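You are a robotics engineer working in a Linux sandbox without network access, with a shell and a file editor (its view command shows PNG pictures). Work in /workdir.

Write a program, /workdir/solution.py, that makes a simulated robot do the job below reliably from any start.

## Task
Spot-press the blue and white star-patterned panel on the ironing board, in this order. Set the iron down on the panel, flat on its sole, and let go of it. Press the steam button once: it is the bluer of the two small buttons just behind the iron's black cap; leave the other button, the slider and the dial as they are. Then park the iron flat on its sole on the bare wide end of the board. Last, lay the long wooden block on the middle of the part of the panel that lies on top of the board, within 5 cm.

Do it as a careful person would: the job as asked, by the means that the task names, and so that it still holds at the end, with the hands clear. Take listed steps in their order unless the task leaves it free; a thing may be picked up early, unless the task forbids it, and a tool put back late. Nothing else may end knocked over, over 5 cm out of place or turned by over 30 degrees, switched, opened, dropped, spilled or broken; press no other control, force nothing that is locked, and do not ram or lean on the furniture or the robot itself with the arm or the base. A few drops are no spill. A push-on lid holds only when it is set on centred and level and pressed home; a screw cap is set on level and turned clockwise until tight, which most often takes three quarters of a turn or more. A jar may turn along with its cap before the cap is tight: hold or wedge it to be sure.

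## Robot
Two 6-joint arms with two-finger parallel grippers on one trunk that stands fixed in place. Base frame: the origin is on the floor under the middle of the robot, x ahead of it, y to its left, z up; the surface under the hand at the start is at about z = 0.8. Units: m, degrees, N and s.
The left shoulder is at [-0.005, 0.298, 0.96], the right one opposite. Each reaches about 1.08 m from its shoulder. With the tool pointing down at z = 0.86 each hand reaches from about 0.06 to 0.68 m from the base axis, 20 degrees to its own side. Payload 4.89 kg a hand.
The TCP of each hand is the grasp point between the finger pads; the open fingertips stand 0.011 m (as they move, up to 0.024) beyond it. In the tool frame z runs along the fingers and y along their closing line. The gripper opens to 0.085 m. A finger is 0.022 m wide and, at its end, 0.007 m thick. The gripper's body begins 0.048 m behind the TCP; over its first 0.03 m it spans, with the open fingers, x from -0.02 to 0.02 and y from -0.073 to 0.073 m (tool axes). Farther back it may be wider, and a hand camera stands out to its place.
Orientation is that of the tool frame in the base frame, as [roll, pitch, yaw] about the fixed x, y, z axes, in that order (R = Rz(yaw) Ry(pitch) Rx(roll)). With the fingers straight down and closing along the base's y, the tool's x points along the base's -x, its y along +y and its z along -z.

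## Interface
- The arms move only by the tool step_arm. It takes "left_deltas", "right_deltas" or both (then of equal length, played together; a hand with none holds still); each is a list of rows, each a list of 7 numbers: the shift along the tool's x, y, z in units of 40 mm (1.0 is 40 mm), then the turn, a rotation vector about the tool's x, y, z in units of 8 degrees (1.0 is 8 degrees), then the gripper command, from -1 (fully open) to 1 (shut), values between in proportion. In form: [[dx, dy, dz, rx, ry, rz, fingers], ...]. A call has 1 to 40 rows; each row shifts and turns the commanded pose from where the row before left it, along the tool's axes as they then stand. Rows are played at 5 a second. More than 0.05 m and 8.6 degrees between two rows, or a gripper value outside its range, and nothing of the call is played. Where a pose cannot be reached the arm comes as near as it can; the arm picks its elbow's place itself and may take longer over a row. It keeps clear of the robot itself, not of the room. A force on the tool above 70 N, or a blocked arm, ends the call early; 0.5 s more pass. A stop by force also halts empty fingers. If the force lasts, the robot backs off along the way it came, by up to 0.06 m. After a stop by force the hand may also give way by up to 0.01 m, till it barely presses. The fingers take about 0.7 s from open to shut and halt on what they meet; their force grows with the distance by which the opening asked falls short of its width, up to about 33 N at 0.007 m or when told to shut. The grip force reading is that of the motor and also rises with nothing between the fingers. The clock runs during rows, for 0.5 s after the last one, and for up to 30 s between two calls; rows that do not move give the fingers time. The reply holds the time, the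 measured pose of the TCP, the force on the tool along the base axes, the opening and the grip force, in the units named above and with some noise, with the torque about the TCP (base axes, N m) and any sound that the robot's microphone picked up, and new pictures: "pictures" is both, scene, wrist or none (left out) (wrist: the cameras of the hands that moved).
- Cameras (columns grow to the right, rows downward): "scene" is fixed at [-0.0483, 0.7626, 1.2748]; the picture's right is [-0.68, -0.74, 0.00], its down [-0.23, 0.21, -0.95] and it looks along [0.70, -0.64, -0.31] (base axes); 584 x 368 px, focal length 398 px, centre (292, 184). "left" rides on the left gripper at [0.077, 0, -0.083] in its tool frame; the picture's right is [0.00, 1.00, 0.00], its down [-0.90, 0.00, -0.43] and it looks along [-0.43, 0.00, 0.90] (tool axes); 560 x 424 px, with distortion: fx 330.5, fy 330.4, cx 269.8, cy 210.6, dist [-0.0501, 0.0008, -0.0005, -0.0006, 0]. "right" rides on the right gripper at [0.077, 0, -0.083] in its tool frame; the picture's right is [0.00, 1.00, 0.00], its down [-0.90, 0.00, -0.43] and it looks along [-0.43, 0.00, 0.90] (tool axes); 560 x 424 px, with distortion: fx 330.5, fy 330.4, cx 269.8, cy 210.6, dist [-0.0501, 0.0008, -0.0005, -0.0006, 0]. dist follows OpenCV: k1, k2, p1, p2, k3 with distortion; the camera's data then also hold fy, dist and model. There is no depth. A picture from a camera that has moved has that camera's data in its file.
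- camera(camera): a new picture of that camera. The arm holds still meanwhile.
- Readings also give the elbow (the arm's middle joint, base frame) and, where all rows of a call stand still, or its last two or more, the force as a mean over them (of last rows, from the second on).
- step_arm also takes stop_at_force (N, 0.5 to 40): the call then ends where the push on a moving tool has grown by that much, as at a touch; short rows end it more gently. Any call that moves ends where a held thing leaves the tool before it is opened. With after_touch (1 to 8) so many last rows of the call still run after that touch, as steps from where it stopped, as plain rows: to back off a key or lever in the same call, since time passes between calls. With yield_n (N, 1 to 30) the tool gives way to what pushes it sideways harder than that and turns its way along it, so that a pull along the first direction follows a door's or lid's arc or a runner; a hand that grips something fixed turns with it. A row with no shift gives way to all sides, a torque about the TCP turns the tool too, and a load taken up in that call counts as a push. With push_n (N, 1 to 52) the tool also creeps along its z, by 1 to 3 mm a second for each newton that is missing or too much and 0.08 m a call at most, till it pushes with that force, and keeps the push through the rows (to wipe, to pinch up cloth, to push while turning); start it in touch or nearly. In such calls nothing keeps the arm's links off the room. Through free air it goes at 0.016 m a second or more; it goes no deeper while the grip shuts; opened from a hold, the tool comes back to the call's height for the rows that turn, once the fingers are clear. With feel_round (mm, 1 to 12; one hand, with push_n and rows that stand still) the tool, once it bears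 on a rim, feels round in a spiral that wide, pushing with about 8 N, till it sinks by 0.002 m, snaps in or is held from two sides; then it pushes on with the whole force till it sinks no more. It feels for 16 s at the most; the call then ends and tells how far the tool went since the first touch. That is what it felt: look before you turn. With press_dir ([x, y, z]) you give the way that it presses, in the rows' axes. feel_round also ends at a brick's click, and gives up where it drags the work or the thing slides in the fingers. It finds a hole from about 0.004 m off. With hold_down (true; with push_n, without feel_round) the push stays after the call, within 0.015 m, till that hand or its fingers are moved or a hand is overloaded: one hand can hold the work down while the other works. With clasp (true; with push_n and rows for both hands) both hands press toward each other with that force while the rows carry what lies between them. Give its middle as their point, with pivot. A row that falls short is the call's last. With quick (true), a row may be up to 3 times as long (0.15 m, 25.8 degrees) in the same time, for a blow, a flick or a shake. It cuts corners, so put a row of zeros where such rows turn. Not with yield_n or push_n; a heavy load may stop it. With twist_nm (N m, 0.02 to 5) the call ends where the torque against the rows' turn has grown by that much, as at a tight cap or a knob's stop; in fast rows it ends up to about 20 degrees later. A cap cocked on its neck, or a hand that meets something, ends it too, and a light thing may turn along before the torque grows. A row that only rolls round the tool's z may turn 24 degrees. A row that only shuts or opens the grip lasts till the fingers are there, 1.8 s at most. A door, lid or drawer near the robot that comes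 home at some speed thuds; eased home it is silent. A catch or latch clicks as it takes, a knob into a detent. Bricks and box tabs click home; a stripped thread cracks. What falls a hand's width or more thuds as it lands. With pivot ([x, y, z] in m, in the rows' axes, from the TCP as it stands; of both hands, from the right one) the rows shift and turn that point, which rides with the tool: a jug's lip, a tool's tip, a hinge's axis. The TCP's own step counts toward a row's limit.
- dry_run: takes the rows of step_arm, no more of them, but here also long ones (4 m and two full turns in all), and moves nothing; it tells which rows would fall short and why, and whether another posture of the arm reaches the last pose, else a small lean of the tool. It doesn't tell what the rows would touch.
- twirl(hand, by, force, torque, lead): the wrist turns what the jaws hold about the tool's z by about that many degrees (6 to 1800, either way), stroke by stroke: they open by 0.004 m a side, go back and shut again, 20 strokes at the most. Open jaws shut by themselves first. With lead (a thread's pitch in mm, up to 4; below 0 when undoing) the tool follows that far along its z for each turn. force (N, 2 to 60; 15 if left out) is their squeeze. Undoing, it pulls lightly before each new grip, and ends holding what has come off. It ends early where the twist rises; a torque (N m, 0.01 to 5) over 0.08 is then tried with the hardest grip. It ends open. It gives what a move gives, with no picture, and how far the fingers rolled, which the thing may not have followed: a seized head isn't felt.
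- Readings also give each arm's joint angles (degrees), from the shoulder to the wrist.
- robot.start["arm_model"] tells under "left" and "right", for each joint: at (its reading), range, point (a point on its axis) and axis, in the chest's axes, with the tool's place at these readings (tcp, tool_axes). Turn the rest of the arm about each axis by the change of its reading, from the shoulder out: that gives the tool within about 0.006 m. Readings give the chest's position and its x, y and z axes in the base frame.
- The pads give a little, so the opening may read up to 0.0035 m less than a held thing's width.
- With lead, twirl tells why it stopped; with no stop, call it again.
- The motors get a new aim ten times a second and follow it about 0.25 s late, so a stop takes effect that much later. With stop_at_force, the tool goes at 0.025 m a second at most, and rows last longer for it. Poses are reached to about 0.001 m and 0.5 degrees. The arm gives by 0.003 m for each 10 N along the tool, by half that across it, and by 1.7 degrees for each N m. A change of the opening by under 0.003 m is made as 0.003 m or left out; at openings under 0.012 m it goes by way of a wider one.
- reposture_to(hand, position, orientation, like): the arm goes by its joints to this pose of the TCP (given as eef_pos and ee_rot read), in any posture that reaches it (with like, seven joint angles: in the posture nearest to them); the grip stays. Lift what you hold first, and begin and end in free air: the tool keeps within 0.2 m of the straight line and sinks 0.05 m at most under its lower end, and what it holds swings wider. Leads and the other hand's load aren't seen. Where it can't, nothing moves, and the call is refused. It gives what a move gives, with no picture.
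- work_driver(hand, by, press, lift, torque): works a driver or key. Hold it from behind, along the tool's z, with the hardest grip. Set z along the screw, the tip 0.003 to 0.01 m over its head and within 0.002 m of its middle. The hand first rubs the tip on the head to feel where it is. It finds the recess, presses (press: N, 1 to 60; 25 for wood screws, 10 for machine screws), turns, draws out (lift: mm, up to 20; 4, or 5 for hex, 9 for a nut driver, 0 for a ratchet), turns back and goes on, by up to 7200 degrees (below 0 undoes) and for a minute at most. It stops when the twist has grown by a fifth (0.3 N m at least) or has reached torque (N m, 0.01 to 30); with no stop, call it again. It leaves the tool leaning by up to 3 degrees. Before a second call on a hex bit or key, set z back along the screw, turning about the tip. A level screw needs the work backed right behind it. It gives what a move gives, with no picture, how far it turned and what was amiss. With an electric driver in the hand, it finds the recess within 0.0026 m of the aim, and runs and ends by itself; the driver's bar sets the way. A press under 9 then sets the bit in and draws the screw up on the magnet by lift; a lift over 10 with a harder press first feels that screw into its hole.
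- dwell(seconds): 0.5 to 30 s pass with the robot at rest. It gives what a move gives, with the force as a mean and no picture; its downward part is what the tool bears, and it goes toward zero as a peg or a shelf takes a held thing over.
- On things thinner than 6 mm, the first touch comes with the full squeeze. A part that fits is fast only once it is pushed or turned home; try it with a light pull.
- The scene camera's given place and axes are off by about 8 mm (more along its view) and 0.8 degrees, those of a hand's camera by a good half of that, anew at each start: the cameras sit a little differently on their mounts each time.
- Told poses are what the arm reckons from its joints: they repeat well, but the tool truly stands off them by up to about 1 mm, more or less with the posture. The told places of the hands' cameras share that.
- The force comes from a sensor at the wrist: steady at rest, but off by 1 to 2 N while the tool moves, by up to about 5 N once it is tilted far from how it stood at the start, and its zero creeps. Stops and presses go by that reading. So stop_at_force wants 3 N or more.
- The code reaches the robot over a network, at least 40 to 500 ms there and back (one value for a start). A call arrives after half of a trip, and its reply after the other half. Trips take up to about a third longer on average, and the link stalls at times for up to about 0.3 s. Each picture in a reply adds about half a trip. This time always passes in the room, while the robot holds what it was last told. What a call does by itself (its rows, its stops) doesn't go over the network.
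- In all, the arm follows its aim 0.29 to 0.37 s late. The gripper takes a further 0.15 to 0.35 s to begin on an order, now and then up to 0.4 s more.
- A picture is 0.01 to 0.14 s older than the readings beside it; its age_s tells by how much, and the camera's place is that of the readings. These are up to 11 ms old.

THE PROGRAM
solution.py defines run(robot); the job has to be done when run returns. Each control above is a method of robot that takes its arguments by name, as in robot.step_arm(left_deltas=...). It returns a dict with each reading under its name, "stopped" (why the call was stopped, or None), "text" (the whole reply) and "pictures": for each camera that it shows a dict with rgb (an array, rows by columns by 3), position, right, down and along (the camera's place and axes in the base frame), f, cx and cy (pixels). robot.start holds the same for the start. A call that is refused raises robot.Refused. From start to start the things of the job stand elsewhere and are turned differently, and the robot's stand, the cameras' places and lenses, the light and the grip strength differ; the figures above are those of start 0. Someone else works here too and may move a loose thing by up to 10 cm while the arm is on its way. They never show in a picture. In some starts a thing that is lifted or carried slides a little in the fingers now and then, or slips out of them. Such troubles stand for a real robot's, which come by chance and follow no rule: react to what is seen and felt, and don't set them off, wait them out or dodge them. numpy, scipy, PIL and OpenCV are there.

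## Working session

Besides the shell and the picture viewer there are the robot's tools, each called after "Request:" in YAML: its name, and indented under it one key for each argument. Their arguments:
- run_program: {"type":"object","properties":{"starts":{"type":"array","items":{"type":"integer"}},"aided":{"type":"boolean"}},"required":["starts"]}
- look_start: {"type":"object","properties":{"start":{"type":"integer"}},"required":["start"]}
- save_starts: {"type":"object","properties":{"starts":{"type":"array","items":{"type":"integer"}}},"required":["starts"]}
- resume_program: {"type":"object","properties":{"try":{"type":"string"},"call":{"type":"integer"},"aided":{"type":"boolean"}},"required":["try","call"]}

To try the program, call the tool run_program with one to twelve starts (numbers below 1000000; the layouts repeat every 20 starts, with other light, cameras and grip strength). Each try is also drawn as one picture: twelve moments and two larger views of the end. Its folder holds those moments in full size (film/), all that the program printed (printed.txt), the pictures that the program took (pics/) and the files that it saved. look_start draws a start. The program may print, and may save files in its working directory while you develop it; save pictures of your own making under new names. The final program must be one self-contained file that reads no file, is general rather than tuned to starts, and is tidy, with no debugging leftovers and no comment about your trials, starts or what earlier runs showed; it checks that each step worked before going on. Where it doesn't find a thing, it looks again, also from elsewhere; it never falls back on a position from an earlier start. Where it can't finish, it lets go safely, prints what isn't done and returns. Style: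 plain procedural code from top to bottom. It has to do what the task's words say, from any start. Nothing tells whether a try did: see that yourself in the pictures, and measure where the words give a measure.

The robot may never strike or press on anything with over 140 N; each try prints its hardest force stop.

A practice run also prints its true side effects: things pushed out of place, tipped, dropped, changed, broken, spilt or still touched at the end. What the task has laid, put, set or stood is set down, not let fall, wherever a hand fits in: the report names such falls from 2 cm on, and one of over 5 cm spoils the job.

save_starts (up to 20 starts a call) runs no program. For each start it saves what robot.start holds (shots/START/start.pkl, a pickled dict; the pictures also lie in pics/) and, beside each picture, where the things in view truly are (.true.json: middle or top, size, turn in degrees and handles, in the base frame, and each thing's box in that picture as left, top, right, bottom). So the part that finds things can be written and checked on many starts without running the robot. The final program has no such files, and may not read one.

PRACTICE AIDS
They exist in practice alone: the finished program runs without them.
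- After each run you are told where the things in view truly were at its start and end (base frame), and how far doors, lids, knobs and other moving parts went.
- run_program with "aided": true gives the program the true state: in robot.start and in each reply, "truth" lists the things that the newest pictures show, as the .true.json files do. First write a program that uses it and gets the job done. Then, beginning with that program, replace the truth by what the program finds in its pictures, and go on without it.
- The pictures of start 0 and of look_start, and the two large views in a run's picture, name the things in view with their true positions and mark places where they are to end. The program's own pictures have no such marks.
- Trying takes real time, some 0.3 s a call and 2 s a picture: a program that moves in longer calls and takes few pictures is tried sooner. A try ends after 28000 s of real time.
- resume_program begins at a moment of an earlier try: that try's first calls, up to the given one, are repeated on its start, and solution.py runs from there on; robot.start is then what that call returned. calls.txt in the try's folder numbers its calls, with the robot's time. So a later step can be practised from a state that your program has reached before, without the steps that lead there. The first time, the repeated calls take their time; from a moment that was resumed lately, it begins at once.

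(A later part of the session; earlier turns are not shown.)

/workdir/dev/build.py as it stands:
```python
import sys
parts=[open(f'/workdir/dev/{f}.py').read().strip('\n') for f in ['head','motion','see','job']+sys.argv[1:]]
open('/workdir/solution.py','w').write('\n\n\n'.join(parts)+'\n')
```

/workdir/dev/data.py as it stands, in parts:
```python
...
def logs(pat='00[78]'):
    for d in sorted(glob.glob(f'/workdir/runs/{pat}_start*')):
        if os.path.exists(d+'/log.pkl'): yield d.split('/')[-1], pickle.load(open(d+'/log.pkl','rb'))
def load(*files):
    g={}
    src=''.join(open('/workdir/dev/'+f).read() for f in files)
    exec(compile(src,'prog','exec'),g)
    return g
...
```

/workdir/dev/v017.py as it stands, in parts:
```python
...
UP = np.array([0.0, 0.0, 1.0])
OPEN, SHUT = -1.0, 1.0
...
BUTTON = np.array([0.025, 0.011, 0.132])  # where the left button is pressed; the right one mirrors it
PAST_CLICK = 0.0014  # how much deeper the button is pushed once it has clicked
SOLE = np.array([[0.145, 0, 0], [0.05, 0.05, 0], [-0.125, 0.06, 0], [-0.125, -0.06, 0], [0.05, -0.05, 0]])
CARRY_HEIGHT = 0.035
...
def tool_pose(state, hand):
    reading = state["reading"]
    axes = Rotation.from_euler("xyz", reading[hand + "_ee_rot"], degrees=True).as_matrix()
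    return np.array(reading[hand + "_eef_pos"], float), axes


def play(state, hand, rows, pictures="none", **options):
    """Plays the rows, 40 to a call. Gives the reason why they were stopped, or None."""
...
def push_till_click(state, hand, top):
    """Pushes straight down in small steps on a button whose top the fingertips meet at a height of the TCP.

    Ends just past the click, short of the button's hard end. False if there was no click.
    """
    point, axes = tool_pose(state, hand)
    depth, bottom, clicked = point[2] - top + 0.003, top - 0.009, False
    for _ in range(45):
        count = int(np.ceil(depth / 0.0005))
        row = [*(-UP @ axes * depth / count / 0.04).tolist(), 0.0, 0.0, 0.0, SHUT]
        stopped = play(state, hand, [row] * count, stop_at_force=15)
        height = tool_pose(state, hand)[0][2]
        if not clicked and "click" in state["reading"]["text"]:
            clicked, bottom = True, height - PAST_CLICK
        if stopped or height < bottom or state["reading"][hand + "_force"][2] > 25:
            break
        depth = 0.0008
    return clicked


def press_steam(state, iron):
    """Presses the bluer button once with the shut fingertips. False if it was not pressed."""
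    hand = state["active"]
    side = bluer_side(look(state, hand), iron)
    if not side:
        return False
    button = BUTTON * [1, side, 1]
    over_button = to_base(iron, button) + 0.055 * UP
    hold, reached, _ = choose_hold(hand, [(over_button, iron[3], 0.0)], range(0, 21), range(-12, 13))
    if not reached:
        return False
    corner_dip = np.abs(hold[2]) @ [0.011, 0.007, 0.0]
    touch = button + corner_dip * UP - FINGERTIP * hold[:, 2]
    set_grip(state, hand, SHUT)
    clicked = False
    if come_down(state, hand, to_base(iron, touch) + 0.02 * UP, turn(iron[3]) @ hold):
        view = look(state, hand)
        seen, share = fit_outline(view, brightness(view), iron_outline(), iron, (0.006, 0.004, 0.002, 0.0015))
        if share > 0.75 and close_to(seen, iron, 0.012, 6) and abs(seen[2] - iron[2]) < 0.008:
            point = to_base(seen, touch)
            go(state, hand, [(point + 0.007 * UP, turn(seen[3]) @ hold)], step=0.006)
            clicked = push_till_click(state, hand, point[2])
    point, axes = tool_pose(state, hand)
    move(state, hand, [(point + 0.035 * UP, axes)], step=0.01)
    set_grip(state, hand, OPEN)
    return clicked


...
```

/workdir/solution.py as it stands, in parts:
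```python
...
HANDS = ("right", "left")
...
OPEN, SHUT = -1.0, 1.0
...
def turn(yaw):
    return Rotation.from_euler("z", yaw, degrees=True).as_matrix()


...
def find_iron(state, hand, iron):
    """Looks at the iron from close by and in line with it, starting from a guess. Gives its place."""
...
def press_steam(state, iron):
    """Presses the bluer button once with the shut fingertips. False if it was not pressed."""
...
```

```bash
cd /workdir/dev; cat data.py; ls; ls ../shots | head -50 | tr '\n' ' '; cat summ.py; ls ../runs/015_start44
```

```text
import os, pickle, glob, numpy as np
def logs(pat='00[78]'):
    for d in sorted(glob.glob(f'/workdir/runs/{pat}_start*')):
        if os.path.exists(d+'/log.pkl'): yield d.split('/')[-1], pickle.load(open(d+'/log.pkl','rb'))
def load(*files):
    g={}
    src=''.join(open('/workdir/dev/'+f).read() for f in files)
    exec(compile(src,'prog','exec'),g)
    return g
def tplace(r,name):
    for t in r.get('truth',[]):
        if t['name']==name: return np.array([t['centre'][0],t['centre'][1],t['foot_top_z'][0],t['yaw']])
V.pkl
build.py
data.py
e1.py
e2.py
e3.py
e4.py
e5.py
exp.py
geo.py
head.py
head_truth.py
job.py
job_truth.py
keys.txt
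left_0.png
left_1.png
lib0.py
m.png
m2.png
motion.py
motion_truth.py
par.py
pn.pkl
reach.py
right_0.png
right_1.png
scene_0.png
scene_1.png
search.pkl
see.py
see1.py
see2.py
show.py
summ.py
surveys.pkl
t1.py
t10.py
t11.py
t12.py
t13.py
t2.py
t3.py
t4.py
t5.py
t6.py
t7.py
t8.py
t9.py
tail.py
truth_see.py
v017.py
view.py
0 1 10 11 12 13 14 15 16 17 18 19 2 3 4 5 6 7 8 9 import pickle, sys, glob, numpy as np
for d in sorted(glob.glob(f'/workdir/runs/{sys.argv[1]}_start*')):
    L=pickle.load(open(d+'/log.pkl','rb')); ev=[]
    for i,(t,r) in enumerate(L[1:],1):
        h=[k[:-7] for k in r['kw'] if k.endswith('_deltas')]
        if not h: continue
        h=h[0]; p=np.round(r[h+'_eef_pos'],2).tolist()
        if t.endswith('bring_iron>move>play'): ev.append(f"carry{h[0]}{p}")
        if t.endswith('lay_block>move>play') and len(r['kw'][h+'_deltas'])>14: ev.append(f"block{h[0]}")
        if 'overview' in t and 'find_iron' in t and 'look' in t: ev.append('IRONMISS')
        if 'find_block>look' in t: ev.append('fb')
        if 'find_iron>look' in t: ev.append('fi')
        if 'survey' in t and 'look' in t: ev.append('sv')
        if 'grasp_iron>let_go>move' in t: ev.append('NOGRIP')
        if r['stopped'] and 'set_down' not in t: ev.append(f"[{i} STOP {t.split('>')[-3]} {r['stopped'][:75]}]")
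        if 'heard' in r['text']: ev.append(r['text'].split('heard:')[1].split('\n')[0].strip().upper())
    print(d.split('_')[-1],' '.join(ev))
calls.txt
film
film.png
log.pkl
pics
printed.txt
solution.py
```

```bash
cd /workdir/dev; cat > t14.py <<'EOF'
from data import *
from scipy.spatial.transform import Rotation
g=load('head.py','motion.py','see.py','job.py')
for name,L in list(logs('015'))+list(logs('011'))+list(logs('008'))+list(logs('014')):
    for t,r in L[1:]:
        if 'push_till_click' in t or 'press_steam' in t and 'click' in r['text']:
            h=[k[:-7] for k in r['kw'] if k.endswith('_deltas')][0]
            p=np.array(r[h+'_eef_pos']); A=Rotation.from_euler('xyz',r[h+'_ee_rot'],degrees=True).as_matrix()
            yaw=g['heading'](A[:,0]*-1)
            # hold x axis
            tip=p+0.024*A[:,2]
            out=[]
            yaw=g['heading']((A@g['leaning'](0,0).T)[:,0])
            for pit,rol in ((range(0,21),range(-12,13)),(range(8,21),range(-12,13)),(range(8,26),[0])):
                hold,reached,lean=g['choose_hold'](h,[(tip+0.055*g['UP'],yaw,0.0)],pit,rol)
                z=hold[:,2]
                out.append((reached,round(np.degrees(np.arctan2(-z[0],-z[2]))),round(np.degrees(np.arctan2(z[1],-z[2])))))
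            print(name,h,np.round(tip,3),round(yaw),out)
            break
EOF
python t14.py
```

```text
015_start44 right [ 0.802 -0.068  1.031] -161 [(1, 0, 0), (1, 8, 0), (1, 8, 0)]
015_start45 right [ 0.832 -0.063  1.033] -160 [(1, 4, 0), (1, 8, 0), (1, 8, 0)]
015_start46 right [ 0.809 -0.065  1.031] -159 [(1, 0, 0), (1, 8, 0), (1, 8, 0)]
015_start47 right [ 0.85  -0.067  1.033] -160 [(1, 7, 0), (1, 8, 0), (1, 8, 0)]
015_start48 right [ 0.843 -0.067  1.033] -159 [(1, 6, 0), (1, 8, 0), (1, 8, 0)]
015_start49 right [ 0.877 -0.125  1.033] -160 [(1, 8, 0), (1, 8, 0), (1, 8, 0)]
015_start50 right [ 0.867 -0.065  1.034] -161 [(1, 10, -3), (1, 10, -3), (1, 11, 0)]
015_start51 right [ 0.815 -0.065  1.032] -160 [(1, 1, 0), (1, 8, 0), (1, 8, 0)]
015_start52 right [ 0.806 -0.066  1.033] -159 [(1, 0, 0), (1, 8, 0), (1, 8, 0)]
015_start53 right [ 0.809 -0.066  1.032] -160 [(1, 0, 0), (1, 8, 0), (1, 8, 0)]
015_start54 right [ 0.796 -0.069  1.033] -160 [(1, 0, 0), (1, 8, 0), (1, 8, 0)]
015_start55 right [ 0.801 -0.069  1.031] -160 [(1, 0, 0), (1, 8, 0), (1, 8, 0)]
011_start40 right [ 0.808 -0.066  1.032] -161 [(1, 0, 0), (1, 8, 0), (1, 8, 0)]
011_start41 right [ 0.862 -0.064  1.033] -160 [(1, 10, 0), (1, 10, 0), (1, 10, 0)]
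011_start42 right [ 0.886 -0.111  1.034] -160 [(1, 11, 0), (1, 11, 0), (1, 11, 0)]
011_start43 right [ 0.879 -0.125  1.034] -162 [(1, 9, 0), (1, 9, 0), (1, 9, 0)]
008_start22 right [ 0.859 -0.071  1.029] -161 [(1, 8, 0), (1, 8, 0), (1, 8, 0)]
008_start24 right [ 0.799 -0.072  1.028] -161 [(1, 0, 0), (1, 8, 0), (1, 8, 0)]
008_start25 right [ 0.808 -0.071  1.027] -160 [(1, 0, 0), (1, 8, 0), (1, 8, 0)]
008_start26 right [ 0.799 -0.072  1.031] -160 [(1, 0, 0), (1, 8, 0), (1, 8, 0)]
008_start28 right [ 0.847 -0.072  1.029] -161 [(1, 6, 0), (1, 8, 0), (1, 8, 0)]
008_start30 right [ 0.862 -0.069  1.029] -161 [(1, 9, 0), (1, 9, 0), (1, 9, 0)]
008_start31 right [ 0.799 -0.071  1.028] -160 [(1, 0, 0), (1, 8, 0), (1, 8, 0)]
008_start32 right [ 0.798 -0.071  1.028] -161 [(1, 0, 0), (1, 8, 0), (1, 8, 0)]
008_start33 right [ 0.799 -0.071  1.027] -161 [(1, 0, 0), (1, 8, 0), (1, 8, 0)]
008_start34 right [ 0.792 -0.073  1.027] -160 [(1, 0, 0), (1, 8, 0), (1, 8, 0)]
008_start36 right [ 0.851 -0.07   1.029] -160 [(1, 7, 0), (1, 8, 0), (1, 8, 0)]
008_start37 right [ 0.807 -0.072  1.028] -160 [(1, 0, 0), (1, 8, 0), (1, 8, 0)]
```

```bash
cd /workdir/dev; python - <<'EOF'
s=open('head.py').read()
s=s.replace('''PAST_CLICK = 0.0014  # how much deeper the button is pushed once it has clicked
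''','''BUTTON_STROKE = 0.004  # the least depth of a press
PAST_CLICK = 0.0014  # how much deeper the button is pushed once it has clicked
''')
open('head.py','w').write(s)
s=open('job.py').read()
s=s.replace("clicked, bottom = True, height - PAST_CLICK","clicked, bottom = True, min(height - PAST_CLICK, top - BUTTON_STROKE)")
s=s.replace("[(over_button, iron[3], 0.0)], range(0, 21), range(-12, 13))","[(over_button, iron[3], 0.0)], range(8, 26), [0])")
s=s.replace('"""Presses the bluer button once with the shut fingertips. False if it was not pressed."""','"""Presses the bluer button once with an edge of the shut fingertips. False if it was not pressed."""')
open('job.py','w').write(s)
EOF
diff <(cat head.py motion.py see.py job.py | grep -v '^$') <(grep -v '^$' v017.py)
sed -n '/^def run(robot)/,$p' ../runs/018_start58/solution.py | tail -45
```

```text
29d28
< BUTTON_STROKE = 0.004  # the least depth of a press
596c595
<             clicked, bottom = True, min(height - PAST_CLICK, top - BUTTON_STROKE)
---
>             clicked, bottom = True, height - PAST_CLICK
602c601
<     """Presses the bluer button once with an edge of the shut fingertips. False if it was not pressed."""
---
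>     """Presses the bluer button once with the shut fingertips. False if it was not pressed."""
609c608
<     hold, reached, _ = choose_hold(hand, [(over_button, iron[3], 0.0)], range(8, 26), [0])
---
>     hold, reached, _ = choose_hold(hand, [(over_button, iron[3], 0.0)], range(0, 21), range(-12, 13))
    except (GiveUp, robot.Refused) as trouble:
        print(f"The hand could not be taken back ({trouble}).")


def run(robot):
    global BUTTON
    state = {"robot": robot, "reading": robot.start, "active": "right", "board": None, "board_z": 0.9,
        "grip": {hand: OPEN for hand in HANDS}, "cameras": {hand: {"share": 0.0} for hand in HANDS}}
    t = [t for t in robot.start["truth"] if t["name"] == "steam iron"][0]
    iron = np.array([*t["centre"][:2], 0.9, t["yaw"]])
    for bx, by in [(0.025, 0.011), (0.025, 0.011), (0.022, 0.011), (0.025, 0.009)]:
        BUTTON = np.array([bx, by, 0.132])
        iron = find_iron(state, "right", iron)
        t = [t for t in state["reading"]["truth"] if t["name"] == "steam burst button"][0]
        n = len(LOG)
        ok = press_steam(state, iron)
        P = [r for t_, r in LOG[n:] if "push_till" in t_]
        print((bx, by), ok, P[0]["right_ee_rot"])
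        for r in P:
            p, A = np.array(r["right_eef_pos"]), Rotation.from_euler("xyz", r["right_ee_rot"], degrees=True).as_matrix()
            print("   tip", np.round(1000 * (p + 0.024 * A[:, 2] - t["handles"][0]) @ turn(iron[3]), 1), "F", np.round(np.array(r["right_force"]) @ turn(iron[3]), 1), "click" in r["text"], r["right_opening"], (r["stopped"] or "")[30:80])


# ---- dev logging
import pickle, traceback
LOG = []
class Spy:
    def __init__(self, robot):
        self.r = robot; self.start = robot.start; self.Refused = robot.Refused
        LOG.append(("start", robot.start))
    def __getattr__(self, name):
        f = getattr(self.r, name)
        def call(**kw):
            r = f(**kw)
            st = [s.name for s in traceback.extract_stack()[:-1]]
            tag = ">".join(st[st.index("_run") + 1:] if "_run" in st else st[st.index("run") + 1:])
            LOG.append((tag, {**r, "kw": kw}))
            return r
        return call
_run = run
def run(robot):
    try:
        _run(Spy(robot))
    finally:
        pass
```

```bash
cd /workdir/dev; cat > exp.py <<'EOF'
def run(robot):
    state = {"robot": robot, "reading": robot.start, "active": "right", "board": None, "board_z": 0.9,
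        "grip": {hand: OPEN for hand in HANDS}, "cameras": {hand: {"share": 0.0} for hand in HANDS}}
    t = [t for t in robot.start["truth"] if t["name"] == "steam iron"][0]
    iron = np.array([*t["centre"][:2], 0.9, t["yaw"]])
    for _ in range(3):
        iron = find_iron(state, "right", iron)
        t = [t for t in state["reading"]["truth"] if t["name"] == "steam burst button"][0]
        n = len(LOG)
        ok = press_steam(state, iron)
        P = [r for t_, r in LOG[n:] if "push_till" in t_]
        print(ok, P[0]["right_ee_rot"])
        for r in P:
            p, A = np.array(r["right_eef_pos"]), Rotation.from_euler("xyz", r["right_ee_rot"], degrees=True).as_matrix()
            print("   tip", np.round(1000 * (p + 0.024 * A[:, 2] - t["handles"][0]) @ turn(iron[3]), 1), "F", np.round(np.array(r["right_force"]) @ turn(iron[3]), 1), "click" in r["text"], r["right_opening"], (r["stopped"] or "")[30:80])
EOF
python build.py exp tail; python -m py_compile ../solution.py && echo ok
```

```text
ok
```

Request:
resume_program:
  try: "017_start58"
  call: 25
  aided: true

```text
start 58: the program ran to its end; ended at 182 s after 65 calls; force stops 0; side effects: none; picture: runs/021_start58/film.png
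truly, at the start (base frame, m): steam iron middle [0.839, -0.458, 0.993], turned -99.0 degrees; ironing board top [0.785, -0.02, 0.9], turned -81.0 degrees; steam burst button middle [0.845, -0.482, 1.026], slid to -0.0 (shut 0.0, open 0.005); ironing board wide end top [0.7, 0.39, 0.9], turned -81.0 degrees; wooden clapper middle [0.27, -0.093, 0.822], turned -134.0 degrees; cutting mat middle [0.622, 0.156, 0.801], turned -80.0 degrees
truly, at the end (base frame, m): steam iron middle [0.822, -0.049, 0.995], turned -161.0 degrees; ironing board top [0.785, -0.02, 0.9], turned -81.0 degrees; steam burst button middle [0.804, -0.065, 1.027], slid to -0.0 (shut 0.0, open 0.005); ironing board wide end top [0.7, 0.39, 0.9], turned -81.0 degrees; wooden clapper middle [0.27, -0.093, 0.822], turned -134.0 degrees; spray button middle [0.797, -0.047, 1.027], slid to -0.0 (shut 0.0, open 0.005); steam slider middle [0.825, -0.047, 1.031], slid to 0.012 (shut 0.0, open 0.012); iron filler cap middle [0.762, -0.069, 1.028], turned -161.0 degrees; heat dial middle [0.847, -0.038, 0.966], turned to 0.0 degrees (shut 0.0, open 120.0); star pattern fabric panel middle [0.834, -0.018, 0.896], its own corners [[0.571, 0.176, 0.903], [0.668, -0.307, 0.901], [1.029, -0.224, 0.814], [0.966, 0.265, 0.848]], 87% lying open; cutting mat middle [0.622, 0.156, 0.801], turned -80.0 degrees
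truly, parts that move: steam burst button slides from 0 (shut) to 5 (open) mm: -0 at the start, -0 to 4.2 on the way, -0 at the end; steam slider slides from 0 (shut) to 12 (open) mm: 12 at the start, 12 to 12 on the way, 12 at the end; spray button slides from 0 (shut) to 5 (open) mm: -0 at the start, -0 to -0 on the way, -0 at the end; heat dial turns from 0 (shut) to 120 (open) degrees: 0 at the start, 0 to 0 on the way, 0 at the end
True [179.9, 7.9, -160.3]
   tip [5.4 1.2 1.4] F [-0.1  0.1  0.6] False 0.0 
   tip [5.6 1.2 1. ] F [0.  0.1 2.3] False 0.0 
   tip [ 5.6  1.3 -0.1] F [-0.   0.2  3.2] False 0.0 
   tip [5.5 1.3 0. ] F [0.2 0.3 3.4] False 0.0 
   tip [ 6.1  1.6 -0.5] F [1.  0.2 3.7] True 0.0 
   tip [ 6.1  1.2 -1.3] F [0.1 0.4 4.4] False 0.0 
   tip [ 5.9  1.2 -1.8] F [1.8 0.8 5.1] False 0.0 
   tip [ 6.1  1.4 -2.3] F [0.5 0.7 5.3] False 0.0 
True [-179.9, 7.8, -160.4]
   tip [5.1 0.7 0.7] F [0.  0.4 1.9] False 0.0 
   tip [5.3 0.8 0.5] F [-0.3  0.7  2.9] False 0.0 
   tip [ 5.4  0.9 -0.5] F [-0.4  0.4  3.4] False 0.0 
   tip [ 5.4  0.9 -0.9] F [-0.3  0.5  3.7] False 0.0 
   tip [ 5.4  1.  -1.1] F [-0.3  0.7  3.9] False 0.0 
   tip [ 5.2  1.1 -1.9] F [0.4 0.5 4.3] False 0.0 
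   tip [ 5.3  1.2 -2.4] F [0.3 0.9 4.7] True 0.0 
   tip [ 5.4  1.1 -2.5] F [0.3 0.9 5.1] False 0.0 
   tip [ 5.3  1.1 -3.3] F [0.4 0.7 5.8] False 0.0 
   tip [ 5.3  1.1 -3.4] F [0.6 0.8 6. ] False 0.0 
   tip [ 5.5  1.1 -4.5] F [-0.2  0.3  6.7] False 0.0 
True [-179.8, 7.9, -160.4]
   tip [4.4 1.9 1.1] F [-0.3  0.2  0.2] False 0.0 
   tip [4.6 2.  0.7] F [-0.2  0.6  2.3] False 0.0 
   tip [4.7 1.9 0.6] F [-0.4  0.4  2.9] False 0.0 
   tip [ 4.7  2.  -0.2] F [-0.6  0.6  3.6] False 0.0 
   tip [ 4.8  2.  -0.7] F [-0.5  0.8  4. ] False 0.0 
   tip [ 4.9  2.2 -1.1] F [-0.3  0.7  4.4] False 0.0 
   tip [ 5.   2.  -1.9] F [-0.1  1.   4.7] True 0.0 
   tip [ 5.   2.1 -2.4] F [-0.   0.9  5.4] False 0.0 
   tip [ 4.8  2.  -2.8] F [0.  0.9 5.8] False 0.0 
   tip [ 5.   2.3 -3.7] F [0.4 0.7 6.6] False 0.0
```

```bash
cd /workdir/dev; python build.py; python -m py_compile ../solution.py && cp ../solution.py v022.py && wc -l ../solution.py; grep -n "LOG\|pickle\|truth" ../solution.py
```

```text
906 ../solution.py
```

Request:
run_program:
  starts: [68,69,70,71,72,73,74,75,76,77,78,79]

```text
start 68: the program ran to its end; ended at 236 s after 89 calls; force stops 0; side effects: none; picture: runs/022_start68/film.png
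truly, at the start (base frame, m): steam iron middle [0.95, -0.439, 0.993], turned -79.0 degrees; ironing board top [0.835, -0.07, 0.9], turned -80.0 degrees; steam burst button middle [0.964, -0.459, 1.026], slid to -0.0 (shut 0.0, open 0.005); ironing board wide end top [0.75, 0.34, 0.9], turned -80.0 degrees; wooden clapper middle [0.319, -0.236, 0.822], turned -175.0 degrees
truly, at the end (base frame, m): steam iron middle [0.771, 0.336, 0.993], turned -169.0 degrees; ironing board top [0.835, -0.07, 0.9], turned -80.0 degrees; steam burst button middle [0.751, 0.322, 1.026], slid to -0.0 (shut 0.0, open 0.005); wooden clapper middle [0.864, -0.074, 0.923], turned -157.0 degrees; iron filler cap middle [0.708, 0.324, 1.027], turned -169.0 degrees; spray button middle [0.747, 0.341, 1.026], slid to -0.0 (shut 0.0, open 0.005)
truly, parts that move: steam burst button slides from 0 (shut) to 5 (open) mm: -0 at the start, -0 to 4.3 on the way, -0 at the end; steam slider slides from 0 (shut) to 12 (open) mm: 12 at the start, 12 to 12 on the way, 12 at the end; spray button slides from 0 (shut) to 5 (open) mm: -0 at the start, -0 to -0 on the way, -0 at the end; heat dial turns from 0 (shut) to 120 (open) degrees: 0 at the start, 0 to 0 on the way, 0 at the end

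start 69: the program ran to its end; ended at 237 s after 107 calls; force stops 0; side effects: none; picture: runs/022_start69/film.png
truly, at the start (base frame, m): steam iron middle [0.964, -0.402, 0.993], turned -82.0 degrees; ironing board top [0.835, 0.03, 0.9], turned -81.0 degrees; steam burst button middle [0.977, -0.423, 1.026], slid to -0.0 (shut 0.0, open 0.005); ironing board wide end top [0.75, 0.44, 0.9], turned -81.0 degrees; wooden clapper middle [0.327, -0.1, 0.822], turned 14.0 degrees
truly, at the end (base frame, m): steam iron middle [0.773, 0.433, 0.993], turned -169.0 degrees; ironing board top [0.835, 0.03, 0.9], turned -81.0 degrees; steam burst button middle [0.753, 0.419, 1.026], slid to -0.0 (shut 0.0, open 0.005); wooden clapper middle [0.862, 0.025, 0.923], turned 29.0 degrees; iron filler cap middle [0.711, 0.421, 1.027], turned -169.0 degrees; spray button middle [0.749, 0.439, 1.026], slid to -0.0 (shut 0.0, open 0.005); steam slider middle [0.777, 0.434, 1.03], slid to 0.012 (shut 0.0, open 0.012)
truly, parts that move: steam burst button slides from 0 (shut) to 5 (open) mm: -0 at the start, -0 to 4.3 on the way, -0 at the end; steam slider slides from 0 (shut) to 12 (open) mm: 12 at the start, 12 to 12 on the way, 12 at the end; spray button slides from 0 (shut) to 5 (open) mm: -0 at the start, -0 to -0 on the way, -0 at the end; heat dial turns from 0 (shut) to 120 (open) degrees: 0 at the start, 0 to 0 on the way, 0 at the end

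start 70: the program ran to its end; ended at 231 s after 97 calls; force stops 0; side effects: none; picture: runs/022_start70/film.png
truly, at the start (base frame, m): steam iron middle [0.895, -0.358, 0.993], turned -90.0 degrees; ironing board top [0.835, 0.03, 0.9], turned -80.0 degrees; steam burst button middle [0.905, -0.38, 1.026], slid to -0.0 (shut 0.0, open 0.005); ironing board wide end top [0.75, 0.44, 0.9], turned -80.0 degrees; wooden clapper middle [0.273, -0.182, 0.822], turned 90.0 degrees; spray button middle [0.885, -0.38, 1.026], slid to -0.0 (shut 0.0, open 0.005); steam slider middle [0.895, -0.354, 1.03], slid to 0.012 (shut 0.0, open 0.012); iron filler cap middle [0.895, -0.421, 1.027], turned -90.0 degrees
truly, at the end (base frame, m): steam iron middle [0.76, 0.425, 0.993], turned -170.0 degrees; ironing board top [0.835, 0.03, 0.9], turned -80.0 degrees; steam burst button middle [0.74, 0.411, 1.026], slid to -0.0 (shut 0.0, open 0.005); wooden clapper middle [0.853, 0.021, 0.923], turned 29.0 degrees; iron filler cap middle [0.697, 0.413, 1.027], turned -170.0 degrees; spray button middle [0.736, 0.43, 1.026], slid to -0.0 (shut 0.0, open 0.005); steam slider middle [0.763, 0.425, 1.03], slid to 0.012 (shut 0.0, open 0.012)
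truly, parts that move: steam burst button slides from 0 (shut) to 5 (open) mm: -0 at the start, -0 to 3.7 on the way, -0 at the end; spray button slides from 0 (shut) to 5 (open) mm: -0 at the start, -0 to -0 on the way, -0 at the end; steam slider slides from 0 (shut) to 12 (open) mm: 12 at the start, 12 to 12 on the way, 12 at the end; heat dial turns from 0 (shut) to 120 (open) degrees: 0 at the start, 0 to 0 on the way, 0 at the end

start 71: the program ran to its end; ended at 215 s after 89 calls; force stops 0; side effects: none; picture: runs/022_start71/film.png
truly, at the start (base frame, m): steam iron middle [0.845, -0.408, 0.993], turned -90.0 degrees; ironing board top [0.785, -0.02, 0.9], turned -81.0 degrees; steam burst button middle [0.855, -0.43, 1.026], slid to -0.0 (shut 0.0, open 0.005); ironing board wide end top [0.7, 0.39, 0.9], turned -81.0 degrees; wooden clapper middle [0.325, -0.181, 0.822], turned -60.0 degrees
truly, at the end (base frame, m): steam iron middle [0.721, 0.383, 0.993], turned -169.0 degrees; ironing board top [0.785, -0.02, 0.9], turned -81.0 degrees; steam burst button middle [0.701, 0.369, 1.026], slid to -0.0 (shut 0.0, open 0.005); wooden clapper middle [0.813, -0.024, 0.923], turned -152.0 degrees; iron filler cap middle [0.659, 0.37, 1.027], turned -169.0 degrees; spray button middle [0.697, 0.388, 1.026], slid to -0.0 (shut 0.0, open 0.005); steam slider middle [0.725, 0.384, 1.03], slid to 0.012 (shut 0.0, open 0.012)
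truly, parts that move: steam burst button slides from 0 (shut) to 5 (open) mm: -0 at the start, -0 to 4.8 on the way, -0 at the end; steam slider slides from 0 (shut) to 12 (open) mm: 12 at the start, 12 to 12 on the way, 12 at the end; spray button slides from 0 (shut) to 5 (open) mm: -0 at the start, -0 to -0 on the way, -0 at the end; heat dial turns from 0 (shut) to 120 (open) degrees: 0 at the start, 0 to 0 on the way, 0 at the end

start 72: the program ran to its end; ended at 219 s after 84 calls; force stops 1, the hardest at 70 N; side effects: none; picture: runs/022_start72/film.png
truly, at the start (base frame, m): steam iron middle [0.929, -0.488, 0.993], turned -82.0 degrees; ironing board top [0.785, -0.02, 0.9], turned -81.0 degrees; steam burst button middle [0.942, -0.509, 1.026], slid to -0.0 (shut 0.0, open 0.005); ironing board wide end top [0.7, 0.39, 0.9], turned -81.0 degrees; wooden clapper middle [0.377, -0.156, 0.822], turned 98.0 degrees; cutting mat middle [0.622, 0.156, 0.801], turned -80.0 degrees
truly, at the end (base frame, m): steam iron middle [0.72, 0.379, 0.993], turned -170.0 degrees; ironing board top [0.785, -0.02, 0.9], turned -81.0 degrees; steam burst button middle [0.7, 0.365, 1.026], slid to -0.0 (shut 0.0, open 0.005); wooden clapper middle [0.81, -0.028, 0.923], turned 27.0 degrees; iron filler cap middle [0.658, 0.367, 1.027], turned -170.0 degrees; spray button middle [0.696, 0.384, 1.026], slid to -0.0 (shut 0.0, open 0.005); steam slider middle [0.723, 0.379, 1.03], slid to 0.012 (shut 0.0, open 0.012)
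truly, parts that move: steam burst button slides from 0 (shut) to 5 (open) mm: -0 at the start, -0 to 2.4 on the way, -0 at the end; steam slider slides from 0 (shut) to 12 (open) mm: 12 at the start, 12 to 12 on the way, 12 at the end; spray button slides from 0 (shut) to 5 (open) mm: -0 at the start, -0 to -0 on the way, -0 at the end; heat dial turns from 0 (shut) to 120 (open) degrees: 0 at the start, 0 to 0 on the way, 0 at the end

start 73: the program ran to its end; ended at 239 s after 87 calls; force stops 0; side effects: none; picture: runs/022_start73/film.png
truly, at the start (base frame, m): steam iron middle [0.817, -0.48, 0.993], turned -96.0 degrees; ironing board top [0.785, -0.02, 0.9], turned -80.0 degrees; steam burst button middle [0.825, -0.503, 1.026], slid to -0.0 (shut 0.0, open 0.005); ironing board wide end top [0.7, 0.39, 0.9], turned -80.0 degrees; wooden clapper middle [0.247, 0.14, 0.822], turned -70.0 degrees
truly, at the end (base frame, m): steam iron middle [0.726, 0.387, 0.993], turned -169.0 degrees; ironing board top [0.785, -0.02, 0.9], turned -80.0 degrees; steam burst button middle [0.706, 0.373, 1.026], slid to -0.0 (shut 0.0, open 0.005); wooden clapper middle [0.813, -0.024, 0.923], turned -31.0 degrees; iron filler cap middle [0.664, 0.375, 1.027], turned -169.0 degrees; spray button middle [0.702, 0.393, 1.026], slid to -0.0 (shut 0.0, open 0.005)
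truly, parts that move: steam burst button slides from 0 (shut) to 5 (open) mm: -0 at the start, -0 to 4 on the way, -0 at the end; steam slider slides from 0 (shut) to 12 (open) mm: 12 at the start, 12 to 12 on the way, 12 at the end; spray button slides from 0 (shut) to 5 (open) mm: -0 at the start, -0 to -0 on the way, -0 at the end; heat dial turns from 0 (shut) to 120 (open) degrees: 0 at the start, 0 to 0 on the way, 0 at the end

start 74: the program ran to its end; ended at 210 s after 83 calls; force stops 1, the hardest at 70 N; side effects: none; picture: runs/022_start74/film.png
truly, at the start (base frame, m): steam iron middle [0.89, -0.463, 0.993], turned -86.0 degrees; ironing board top [0.785, -0.07, 0.9], turned -81.0 degrees; steam burst button middle [0.902, -0.485, 1.026], slid to -0.0 (shut 0.0, open 0.005); ironing board wide end top [0.7, 0.34, 0.9], turned -81.0 degrees; wooden clapper middle [0.341, -0.176, 0.822], turned 46.0 degrees
truly, at the end (base frame, m): steam iron middle [0.718, 0.333, 0.993], turned -169.0 degrees; ironing board top [0.785, -0.07, 0.9], turned -81.0 degrees; steam burst button middle [0.698, 0.319, 1.026], slid to -0.0 (shut 0.0, open 0.005); wooden clapper middle [0.815, -0.08, 0.923], turned 24.0 degrees; iron filler cap middle [0.656, 0.321, 1.027], turned -169.0 degrees; spray button middle [0.694, 0.338, 1.026], slid to -0.0 (shut 0.0, open 0.005); steam slider middle [0.721, 0.334, 1.03], slid to 0.012 (shut 0.0, open 0.012)
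truly, parts that move: steam burst button slides from 0 (shut) to 5 (open) mm: -0 at the start, -0 to 2.9 on the way, -0 at the end; steam slider slides from 0 (shut) to 12 (open) mm: 12 at the start, 12 to 12 on the way, 12 at the end; spray button slides from 0 (shut) to 5 (open) mm: -0 at the start, -0 to -0 on the way, -0 at the end; heat dial turns from 0 (shut) to 120 (open) degrees: 0 at the start, 0 to 0 on the way, 0 at the end

start 75: the program ran to its end; ended at 272 s after 104 calls; force stops 0; side effects: none; picture: runs/022_start75/film.png
truly, at the start (base frame, m): steam iron middle [0.845, -0.424, 0.994], turned -103.0 degrees; ironing board top [0.785, -0.07, 0.9], turned -81.0 degrees; steam burst button middle [0.85, -0.449, 1.026], slid to -0.0 (shut 0.0, open 0.005); ironing board wide end top [0.7, 0.34, 0.9], turned -81.0 degrees; wooden clapper middle [0.353, 0.235, 0.822], turned 134.0 degrees
truly, at the end (base frame, m): steam iron middle [0.708, 0.338, 0.993], turned -169.0 degrees; ironing board top [0.785, -0.07, 0.9], turned -81.0 degrees; steam burst button middle [0.688, 0.324, 1.026], slid to -0.0 (shut 0.0, open 0.005); wooden clapper middle [0.802, -0.073, 0.923], turned 146.0 degrees; iron filler cap middle [0.646, 0.326, 1.027], turned -169.0 degrees
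truly, parts that move: steam burst button slides from 0 (shut) to 5 (open) mm: -0 at the start, -0 to 3.6 on the way, -0 at the end; steam slider slides from 0 (shut) to 12 (open) mm: 12 at the start, 12 to 12 on the way, 12 at the end; spray button slides from 0 (shut) to 5 (open) mm: -0 at the start, -0 to -0 on the way, -0 at the end; heat dial turns from 0 (shut) to 120 (open) degrees: 0 at the start, 0 to 0 on the way, 0 at the end; water mist bottle trigger turns from 0 (shut) to 20 (open) degrees: -0 at the start, -0 to -0 on the way, -0 at the end

start 76: the program ran to its end; ended at 211 s after 91 calls; force stops 0; side effects: none; picture: runs/022_start76/film.png
truly, at the start (base frame, m): steam iron middle [0.951, -0.549, 0.993], turned -88.0 degrees; ironing board top [0.835, -0.02, 0.9], turned -81.0 degrees; steam burst button middle [0.961, -0.571, 1.026], slid to -0.0 (shut 0.0, open 0.005); ironing board wide end top [0.75, 0.39, 0.9], turned -81.0 degrees; wooden clapper middle [0.328, 0.044, 0.822], turned -113.0 degrees
truly, at the end (base frame, m): steam iron middle [0.754, 0.377, 0.993], turned -168.0 degrees; ironing board top [0.835, -0.02, 0.9], turned -81.0 degrees; steam burst button middle [0.734, 0.363, 1.026], slid to -0.0 (shut 0.0, open 0.005); wooden clapper middle [0.852, -0.029, 0.923], turned -30.0 degrees; iron filler cap middle [0.692, 0.364, 1.027], turned -168.0 degrees
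truly, parts that move: steam burst button slides from 0 (shut) to 5 (open) mm: -0 at the start, -0 to 3.6 on the way, -0 at the end; steam slider slides from 0 (shut) to 12 (open) mm: 12 at the start, 12 to 12 on the way, 12 at the end; spray button slides from 0 (shut) to 5 (open) mm: -0 at the start, -0 to -0 on the way, -0 at the end; heat dial turns from 0 (shut) to 120 (open) degrees: 0 at the start, 0 to 0 on the way, 0 at the end

start 77: the program ran to its end; ended at 221 s after 96 calls; force stops 0; side effects: none; picture: runs/022_start77/film.png
truly, at the start (base frame, m): steam iron middle [0.804, -0.406, 0.993], turned -89.0 degrees; ironing board top [0.785, 0.03, 0.9], turned -81.0 degrees; steam burst button middle [0.814, -0.428, 1.026], slid to -0.0 (shut 0.0, open 0.005); ironing board wide end top [0.7, 0.44, 0.9], turned -81.0 degrees; wooden clapper middle [0.333, 0.159, 0.822], turned 147.0 degrees; steam slider middle [0.804, -0.402, 1.03], slid to 0.012 (shut 0.0, open 0.012); spray button middle [0.795, -0.428, 1.026], slid to -0.0 (shut 0.0, open 0.005); iron filler cap middle [0.805, -0.469, 1.027], turned -89.0 degrees; heat dial middle [0.802, -0.378, 0.965], turned to 0.0 degrees (shut 0.0, open 120.0)
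truly, at the end (base frame, m): steam iron middle [0.713, 0.434, 0.993], turned -169.0 degrees; ironing board top [0.785, 0.03, 0.9], turned -81.0 degrees; steam burst button middle [0.693, 0.42, 1.026], slid to -0.0 (shut 0.0, open 0.005); wooden clapper middle [0.808, 0.029, 0.923], turned 152.0 degrees; iron filler cap middle [0.651, 0.422, 1.027], turned -169.0 degrees
truly, parts that move: steam burst button slides from 0 (shut) to 5 (open) mm: -0 at the start, -0 to 4.1 on the way, -0 at the end; steam slider slides from 0 (shut) to 12 (open) mm: 12 at the start, 12 to 12 on the way, 12 at the end; spray button slides from 0 (shut) to 5 (open) mm: -0 at the start, -0 to -0 on the way, -0 at the end; heat dial turns from 0 (shut) to 120 (open) degrees: 0 at the start, 0 to 0 on the way, 0 at the end; water mist bottle trigger turns from 0 (shut) to 20 (open) degrees: -0 at the start, -0 to -0 on the way, -0 at the end

start 78: the program ran to its end; ended at 192 s after 86 calls; force stops 0; side effects: none; picture: runs/022_start78/film.png
truly, at the start (base frame, m): steam iron middle [0.839, -0.458, 0.993], turned -99.0 degrees; ironing board top [0.785, -0.02, 0.9], turned -80.0 degrees; steam burst button middle [0.845, -0.482, 1.026], slid to -0.0 (shut 0.0, open 0.005); ironing board wide end top [0.7, 0.39, 0.9], turned -80.0 degrees; wooden clapper middle [0.27, -0.093, 0.822], turned -134.0 degrees
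truly, at the end (base frame, m): steam iron middle [0.712, 0.382, 0.993], turned -168.0 degrees; ironing board top [0.785, -0.02, 0.9], turned -80.0 degrees; steam burst button middle [0.692, 0.368, 1.026], slid to -0.0 (shut 0.0, open 0.005); wooden clapper middle [0.809, -0.028, 0.923], turned -152.0 degrees; iron filler cap middle [0.65, 0.369, 1.027], turned -168.0 degrees; spray button middle [0.688, 0.387, 1.026], slid to -0.0 (shut 0.0, open 0.005); steam slider middle [0.716, 0.382, 1.03], slid to 0.012 (shut 0.0, open 0.012)
truly, parts that move: steam burst button slides from 0 (shut) to 5 (open) mm: -0 at the start, -0 to 3.7 on the way, -0 at the end; steam slider slides from 0 (shut) to 12 (open) mm: 12 at the start, 12 to 12 on the way, 12 at the end; spray button slides from 0 (shut) to 5 (open) mm: -0 at the start, -0 to -0 on the way, -0 at the end; heat dial turns from 0 (shut) to 120 (open) degrees: 0 at the start, 0 to 0 on the way, 0 at the end; water mist bottle trigger turns from 0 (shut) to 20 (open) degrees: -0 at the start, -0 to -0 on the way, -0 at the end

start 79: the program ran to its end; ended at 190 s after 88 calls; force stops 0; side effects: none; picture: runs/022_start79/film.png
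truly, at the start (base frame, m): steam iron middle [0.921, -0.409, 0.994], turned -98.0 degrees; ironing board top [0.785, -0.07, 0.9], turned -80.0 degrees; steam burst button middle [0.927, -0.433, 1.026], slid to -0.0 (shut 0.0, open 0.005); ironing board wide end top [0.7, 0.34, 0.9], turned -80.0 degrees; wooden clapper middle [0.321, -0.261, 0.822], turned 26.0 degrees
truly, at the end (base frame, m): steam iron middle [0.713, 0.337, 0.993], turned -168.0 degrees; ironing board top [0.785, -0.07, 0.9], turned -80.0 degrees; steam burst button middle [0.693, 0.323, 1.026], slid to -0.0 (shut 0.0, open 0.005); wooden clapper middle [0.81, -0.072, 0.923], turned 25.0 degrees; iron filler cap middle [0.651, 0.324, 1.027], turned -168.0 degrees; spray button middle [0.689, 0.342, 1.026], slid to -0.0 (shut 0.0, open 0.005); steam slider middle [0.716, 0.338, 1.03], slid to 0.012 (shut 0.0, open 0.012)
truly, parts that move: steam burst button slides from 0 (shut) to 5 (open) mm: -0 at the start, -0 to 4.1 on the way, -0 at the end; steam slider slides from 0 (shut) to 12 (open) mm: 12 at the start, 12 to 12 on the way, 12 at the end; spray button slides from 0 (shut) to 5 (open) mm: -0 at the start, -0 to -0 on the way, -0 at the end; heat dial turns from 0 (shut) to 120 (open) degrees: 0 at the start, 0 to 0 on the way, 0 at the end; water mist bottle trigger turns from 0 (shut) to 20 (open) degrees: -0 at the start, -0 to -0 on the way, -0 at the end
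```

```bash
cd /workdir/runs; cmp ../solution.py ../dev/v022.py && echo same; for s in 72 74; do echo == $s; cat 022_start$s/printed.txt; awk '{printf "%s:%s ", $1, $2} END {print ""}' 022_start$s/calls.txt; grep -v "step_arm$" 022_start$s/calls.txt; ls 022_start$s/pics | tr '\n' ' '; done
```

```text
same
== 72
1:2.0 2:4.6 3:5.8 4:9.3 5:12.5 6:13.8 7:18.1 8:19.2 9:24.6 10:25.7 11:29.4 12:32.5 13:33.7 14:37.1 15:38.3 16:40.6 17:42.0 18:51.1 19:53.6 20:59.2 21:61.0 22:63.9 23:65.2 24:67.1 25:69.4 26:70.6 27:73.1 28:75.5 29:76.9 30:78.8 31:82.2 32:83.3 33:85.1 34:90.1 35:91.5 36:93.0 37:94.4 38:95.8 39:97.2 40:98.6 41:100.1 42:101.9 43:103.9 44:105.3 45:110.4 46:115.2 47:116.4 48:120.0 49:123.2 50:124.4 51:127.8 52:129.0 53:131.1 54:132.5 55:140.8 56:144.5 57:146.2 58:149.0 59:150.4 60:152.2 61:154.5 62:155.7 63:160.2 64:161.4 65:164.8 66:168.0 67:169.2 68:172.0 69:173.2 70:181.1 71:182.2 72:184.2 73:187.1 74:189.5 75:190.9 76:197.1 77:201.7 78:203.2 79:204.8 80:206.2 81:208.0 82:211.2 83:212.5 84:218.4 
000_left.json 000_left.png 000_right.json 000_right.png 000_scene.json 000_scene.png 003_left.json 003_left.png 008_right.json 008_right.png 011_right.json 011_right.png 014_right.json 014_right.png 018_right.json 018_right.png 020_right.json 020_right.png 035_right.json 035_right.png 037_right.json 037_right.png 044_right.json 044_right.png 063_left.json 063_left.png 068_left.json 068_left.png 070_left.json 070_left.png 083_left.json 083_left.png 086_left.json 086_left.png 089_right.json 089_right.png 092_right.json 092_right.png 095_right.json 095_right.png 109_right.json 109_right.png == 74
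1:2.0 2:4.9 3:6.0 4:9.4 5:12.6 6:13.7 7:17.8 8:18.9 9:24.0 10:25.1 11:28.8 12:31.9 13:33.0 14:36.4 15:37.5 16:39.6 17:41.0 18:50.6 19:55.7 20:57.3 21:60.2 22:61.5 23:63.3 24:65.4 25:66.5 26:69.0 27:71.1 28:72.4 29:74.4 30:77.3 31:78.5 32:80.2 33:85.4 34:86.7 35:88.1 36:89.4 37:90.8 38:92.1 39:93.5 40:95.1 41:96.8 42:99.0 43:100.3 44:105.4 45:110.1 46:111.3 47:114.8 48:117.9 49:119.1 50:122.4 51:123.5 52:125.8 53:127.2 54:133.9 55:138.6 56:140.3 57:142.2 58:143.6 59:145.3 60:147.7 61:148.8 62:153.1 63:154.2 64:157.5 65:160.7 66:161.8 67:164.7 68:165.8 69:172.2 70:173.4 71:175.4 72:178.1 73:180.5 74:181.8 75:188.0 76:193.5 77:195.0 78:196.8 79:198.1 80:199.8 81:202.8 82:203.9 83:209.6 
000_left.json 000_left.png 000_right.json 000_right.png 000_scene.json 000_scene.png 003_left.json 003_left.png 008_right.json 008_right.png 011_right.json 011_right.png 014_right.json 014_right.png 018_right.json 018_right.png 020_right.json 020_right.png 034_right.json 034_right.png 036_right.json 036_right.png 042_right.json 042_right.png 062_left.json 062_left.png 067_left.json 067_left.png 069_left.json 069_left.png 082_left.json 082_left.png 085_left.json 085_left.png 088_right.json 088_right.png 091_right.json 091_right.png 094_right.json 094_right.png 108_right.json 108_right.png 
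```

View /workdir/runs/022_start72/film.png

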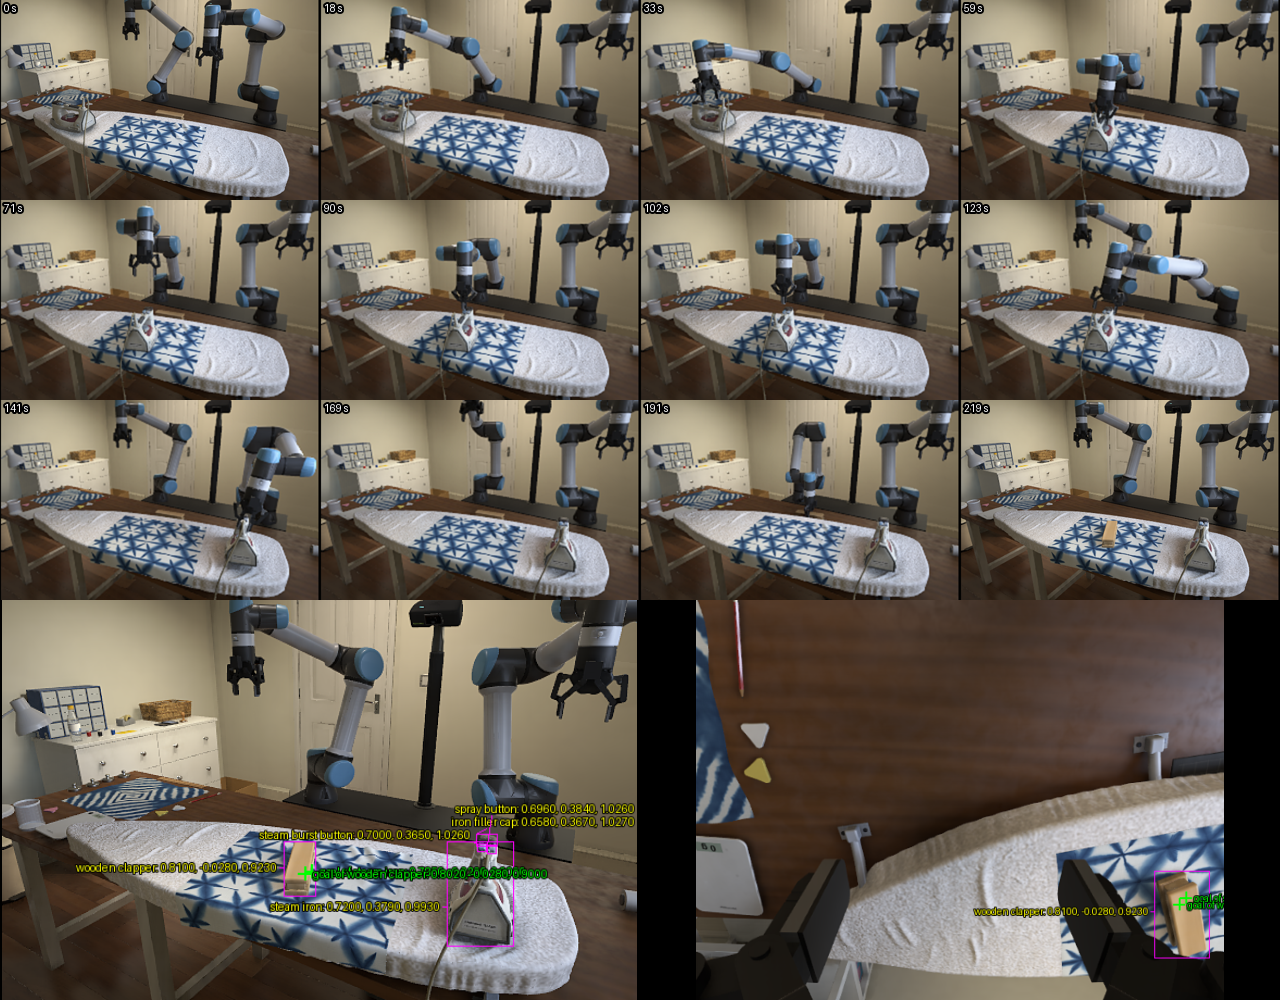

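```bash
cd /workdir/dev; python - <<'EOF'
from data import *
for name,L in logs('015'):
    if name.endswith('44'):
        for i,(t,r) in enumerate(L[1:],1):
            if 'push_till' in t or ('press_steam' in t and r['stopped']):
                print(i,t.split('>')[-2],r['clock'],r['right_eef_pos'],r['right_force'],r['right_ft_torque'],r['right_opening'],r['right_finger_force'],'click' in r['text'],r['stopped'])
                if r['stopped']: print(r['text'])
EOF
cat > exp.py <<'EOF'
def run(robot):
    state = {"robot": robot, "reading": robot.start, "grip": {"right": SHUT}}
    hand = "right"
    def show(r):
        T = {t["name"]: t for t in r.get("truth", [])}
        p, A = tool_pose(state, hand)
        print(r["clock"], np.round(p + 0.024 * A[:, 2], 4), r["right_force"], r["right_ft_torque"], r["right_opening"], r["right_finger_force"], "click" in r["text"], r.get("stopped"),
              [(k, T[k]["now"], T[k]["handles"]) for k in ("steam burst button",) if k in T])
    show(robot.start)
    axes = tool_pose(state, hand)[1]
    for _ in range(8):
        row = [*(-UP @ axes * 0.0004 / 0.04).tolist(), 0.0, 0.0, 0.0, SHUT]
        stopped = play(state, hand, [row] * 2, stop_at_force=15)
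        show(state["reading"])
        if stopped:
            print(state["reading"]["text"])
            break
    play(state, hand, [[0.0] * 6 + [SHUT]], pictures="both")
    show(state["reading"])
    print(state["reading"]["truth"])
EOF
python build.py exp
```

```text
33 push_till_click 80.5 [0.8021, -0.0678, 1.0553] [-0.3, 0.2, 3.4] [-0.06, -0.07, 0.04] 0.0 29.3 False None
34 push_till_click 81.7 [0.8022, -0.0679, 1.0546] [0.5, 0.3, 3.9] [-0.04, -0.04, 0.03] 0.0 28.6 False None
35 push_till_click 82.9 [0.8021, -0.0679, 1.0542] [0.6, 0.4, 4.3] [-0.04, -0.06, 0.03] 0.0 28.6 False None
36 push_till_click 84.0 [0.802, -0.068, 1.0535] [0.4, 0.6, 5.0] [-0.07, -0.11, 0.03] 0.0 28.6 True None
37 push_till_click 85.3 [0.8016, -0.0682, 1.0553] [-2.1, -1.1, 3.6] [-0.03, -0.02, 0.01] 0.0 28.9 False stopped in row 2 (right hand): the force on the tool passed its limit at 70 N (the readings are from after the stop); the commanded pose is now the measured one
clock: 85.3
left_eef_pos: [0.4192, 0.503, 1.2808]
left_ee_rot: [-180.0, 0.2, 179.9]
left_force: [0.5, 0.0, 0.3]
left_ft_torque: [0.01, 0.07, 0.01]
left_opening: 0.0851
left_finger_force: 0.1
left_joint angles: [-34.4, -16.1, 0.0, 82.9, 67.0, 89.9, -34.5]
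left_elbow: [-0.033, 0.3481, 1.368]
right_eef_pos: [0.8016, -0.0682, 1.0553]
right_ee_rot: [179.8, -0.2, -160.9]
right_force: [-2.1, -1.1, 3.6]
right_ft_torque: [-0.03, -0.02, 0.01]
right_opening: 0.0
right_finger_force: 28.9
right_joint angles: [15.9, 49.6, 0.0, 31.3, 80.6, 89.8, -3.2]
right_elbow: [0.369, -0.3251, 1.2349]
right joints allow a turn about the tool's z of: [170.0, -170.0]
chest position: [-0.0003, 0.0001, 0.9599]
chest axes: [[1.0, 0.0, 0.0001], [0.0, 1.0, 0.0], [-0.0001, 0.0, 1.0]]
stops so far: 1, the hardest at 70 N
stopped in row 2 (right hand): the force on the tool passed its limit at 70 N (the readings are from after the stop); the commanded pose is now the measured one
```

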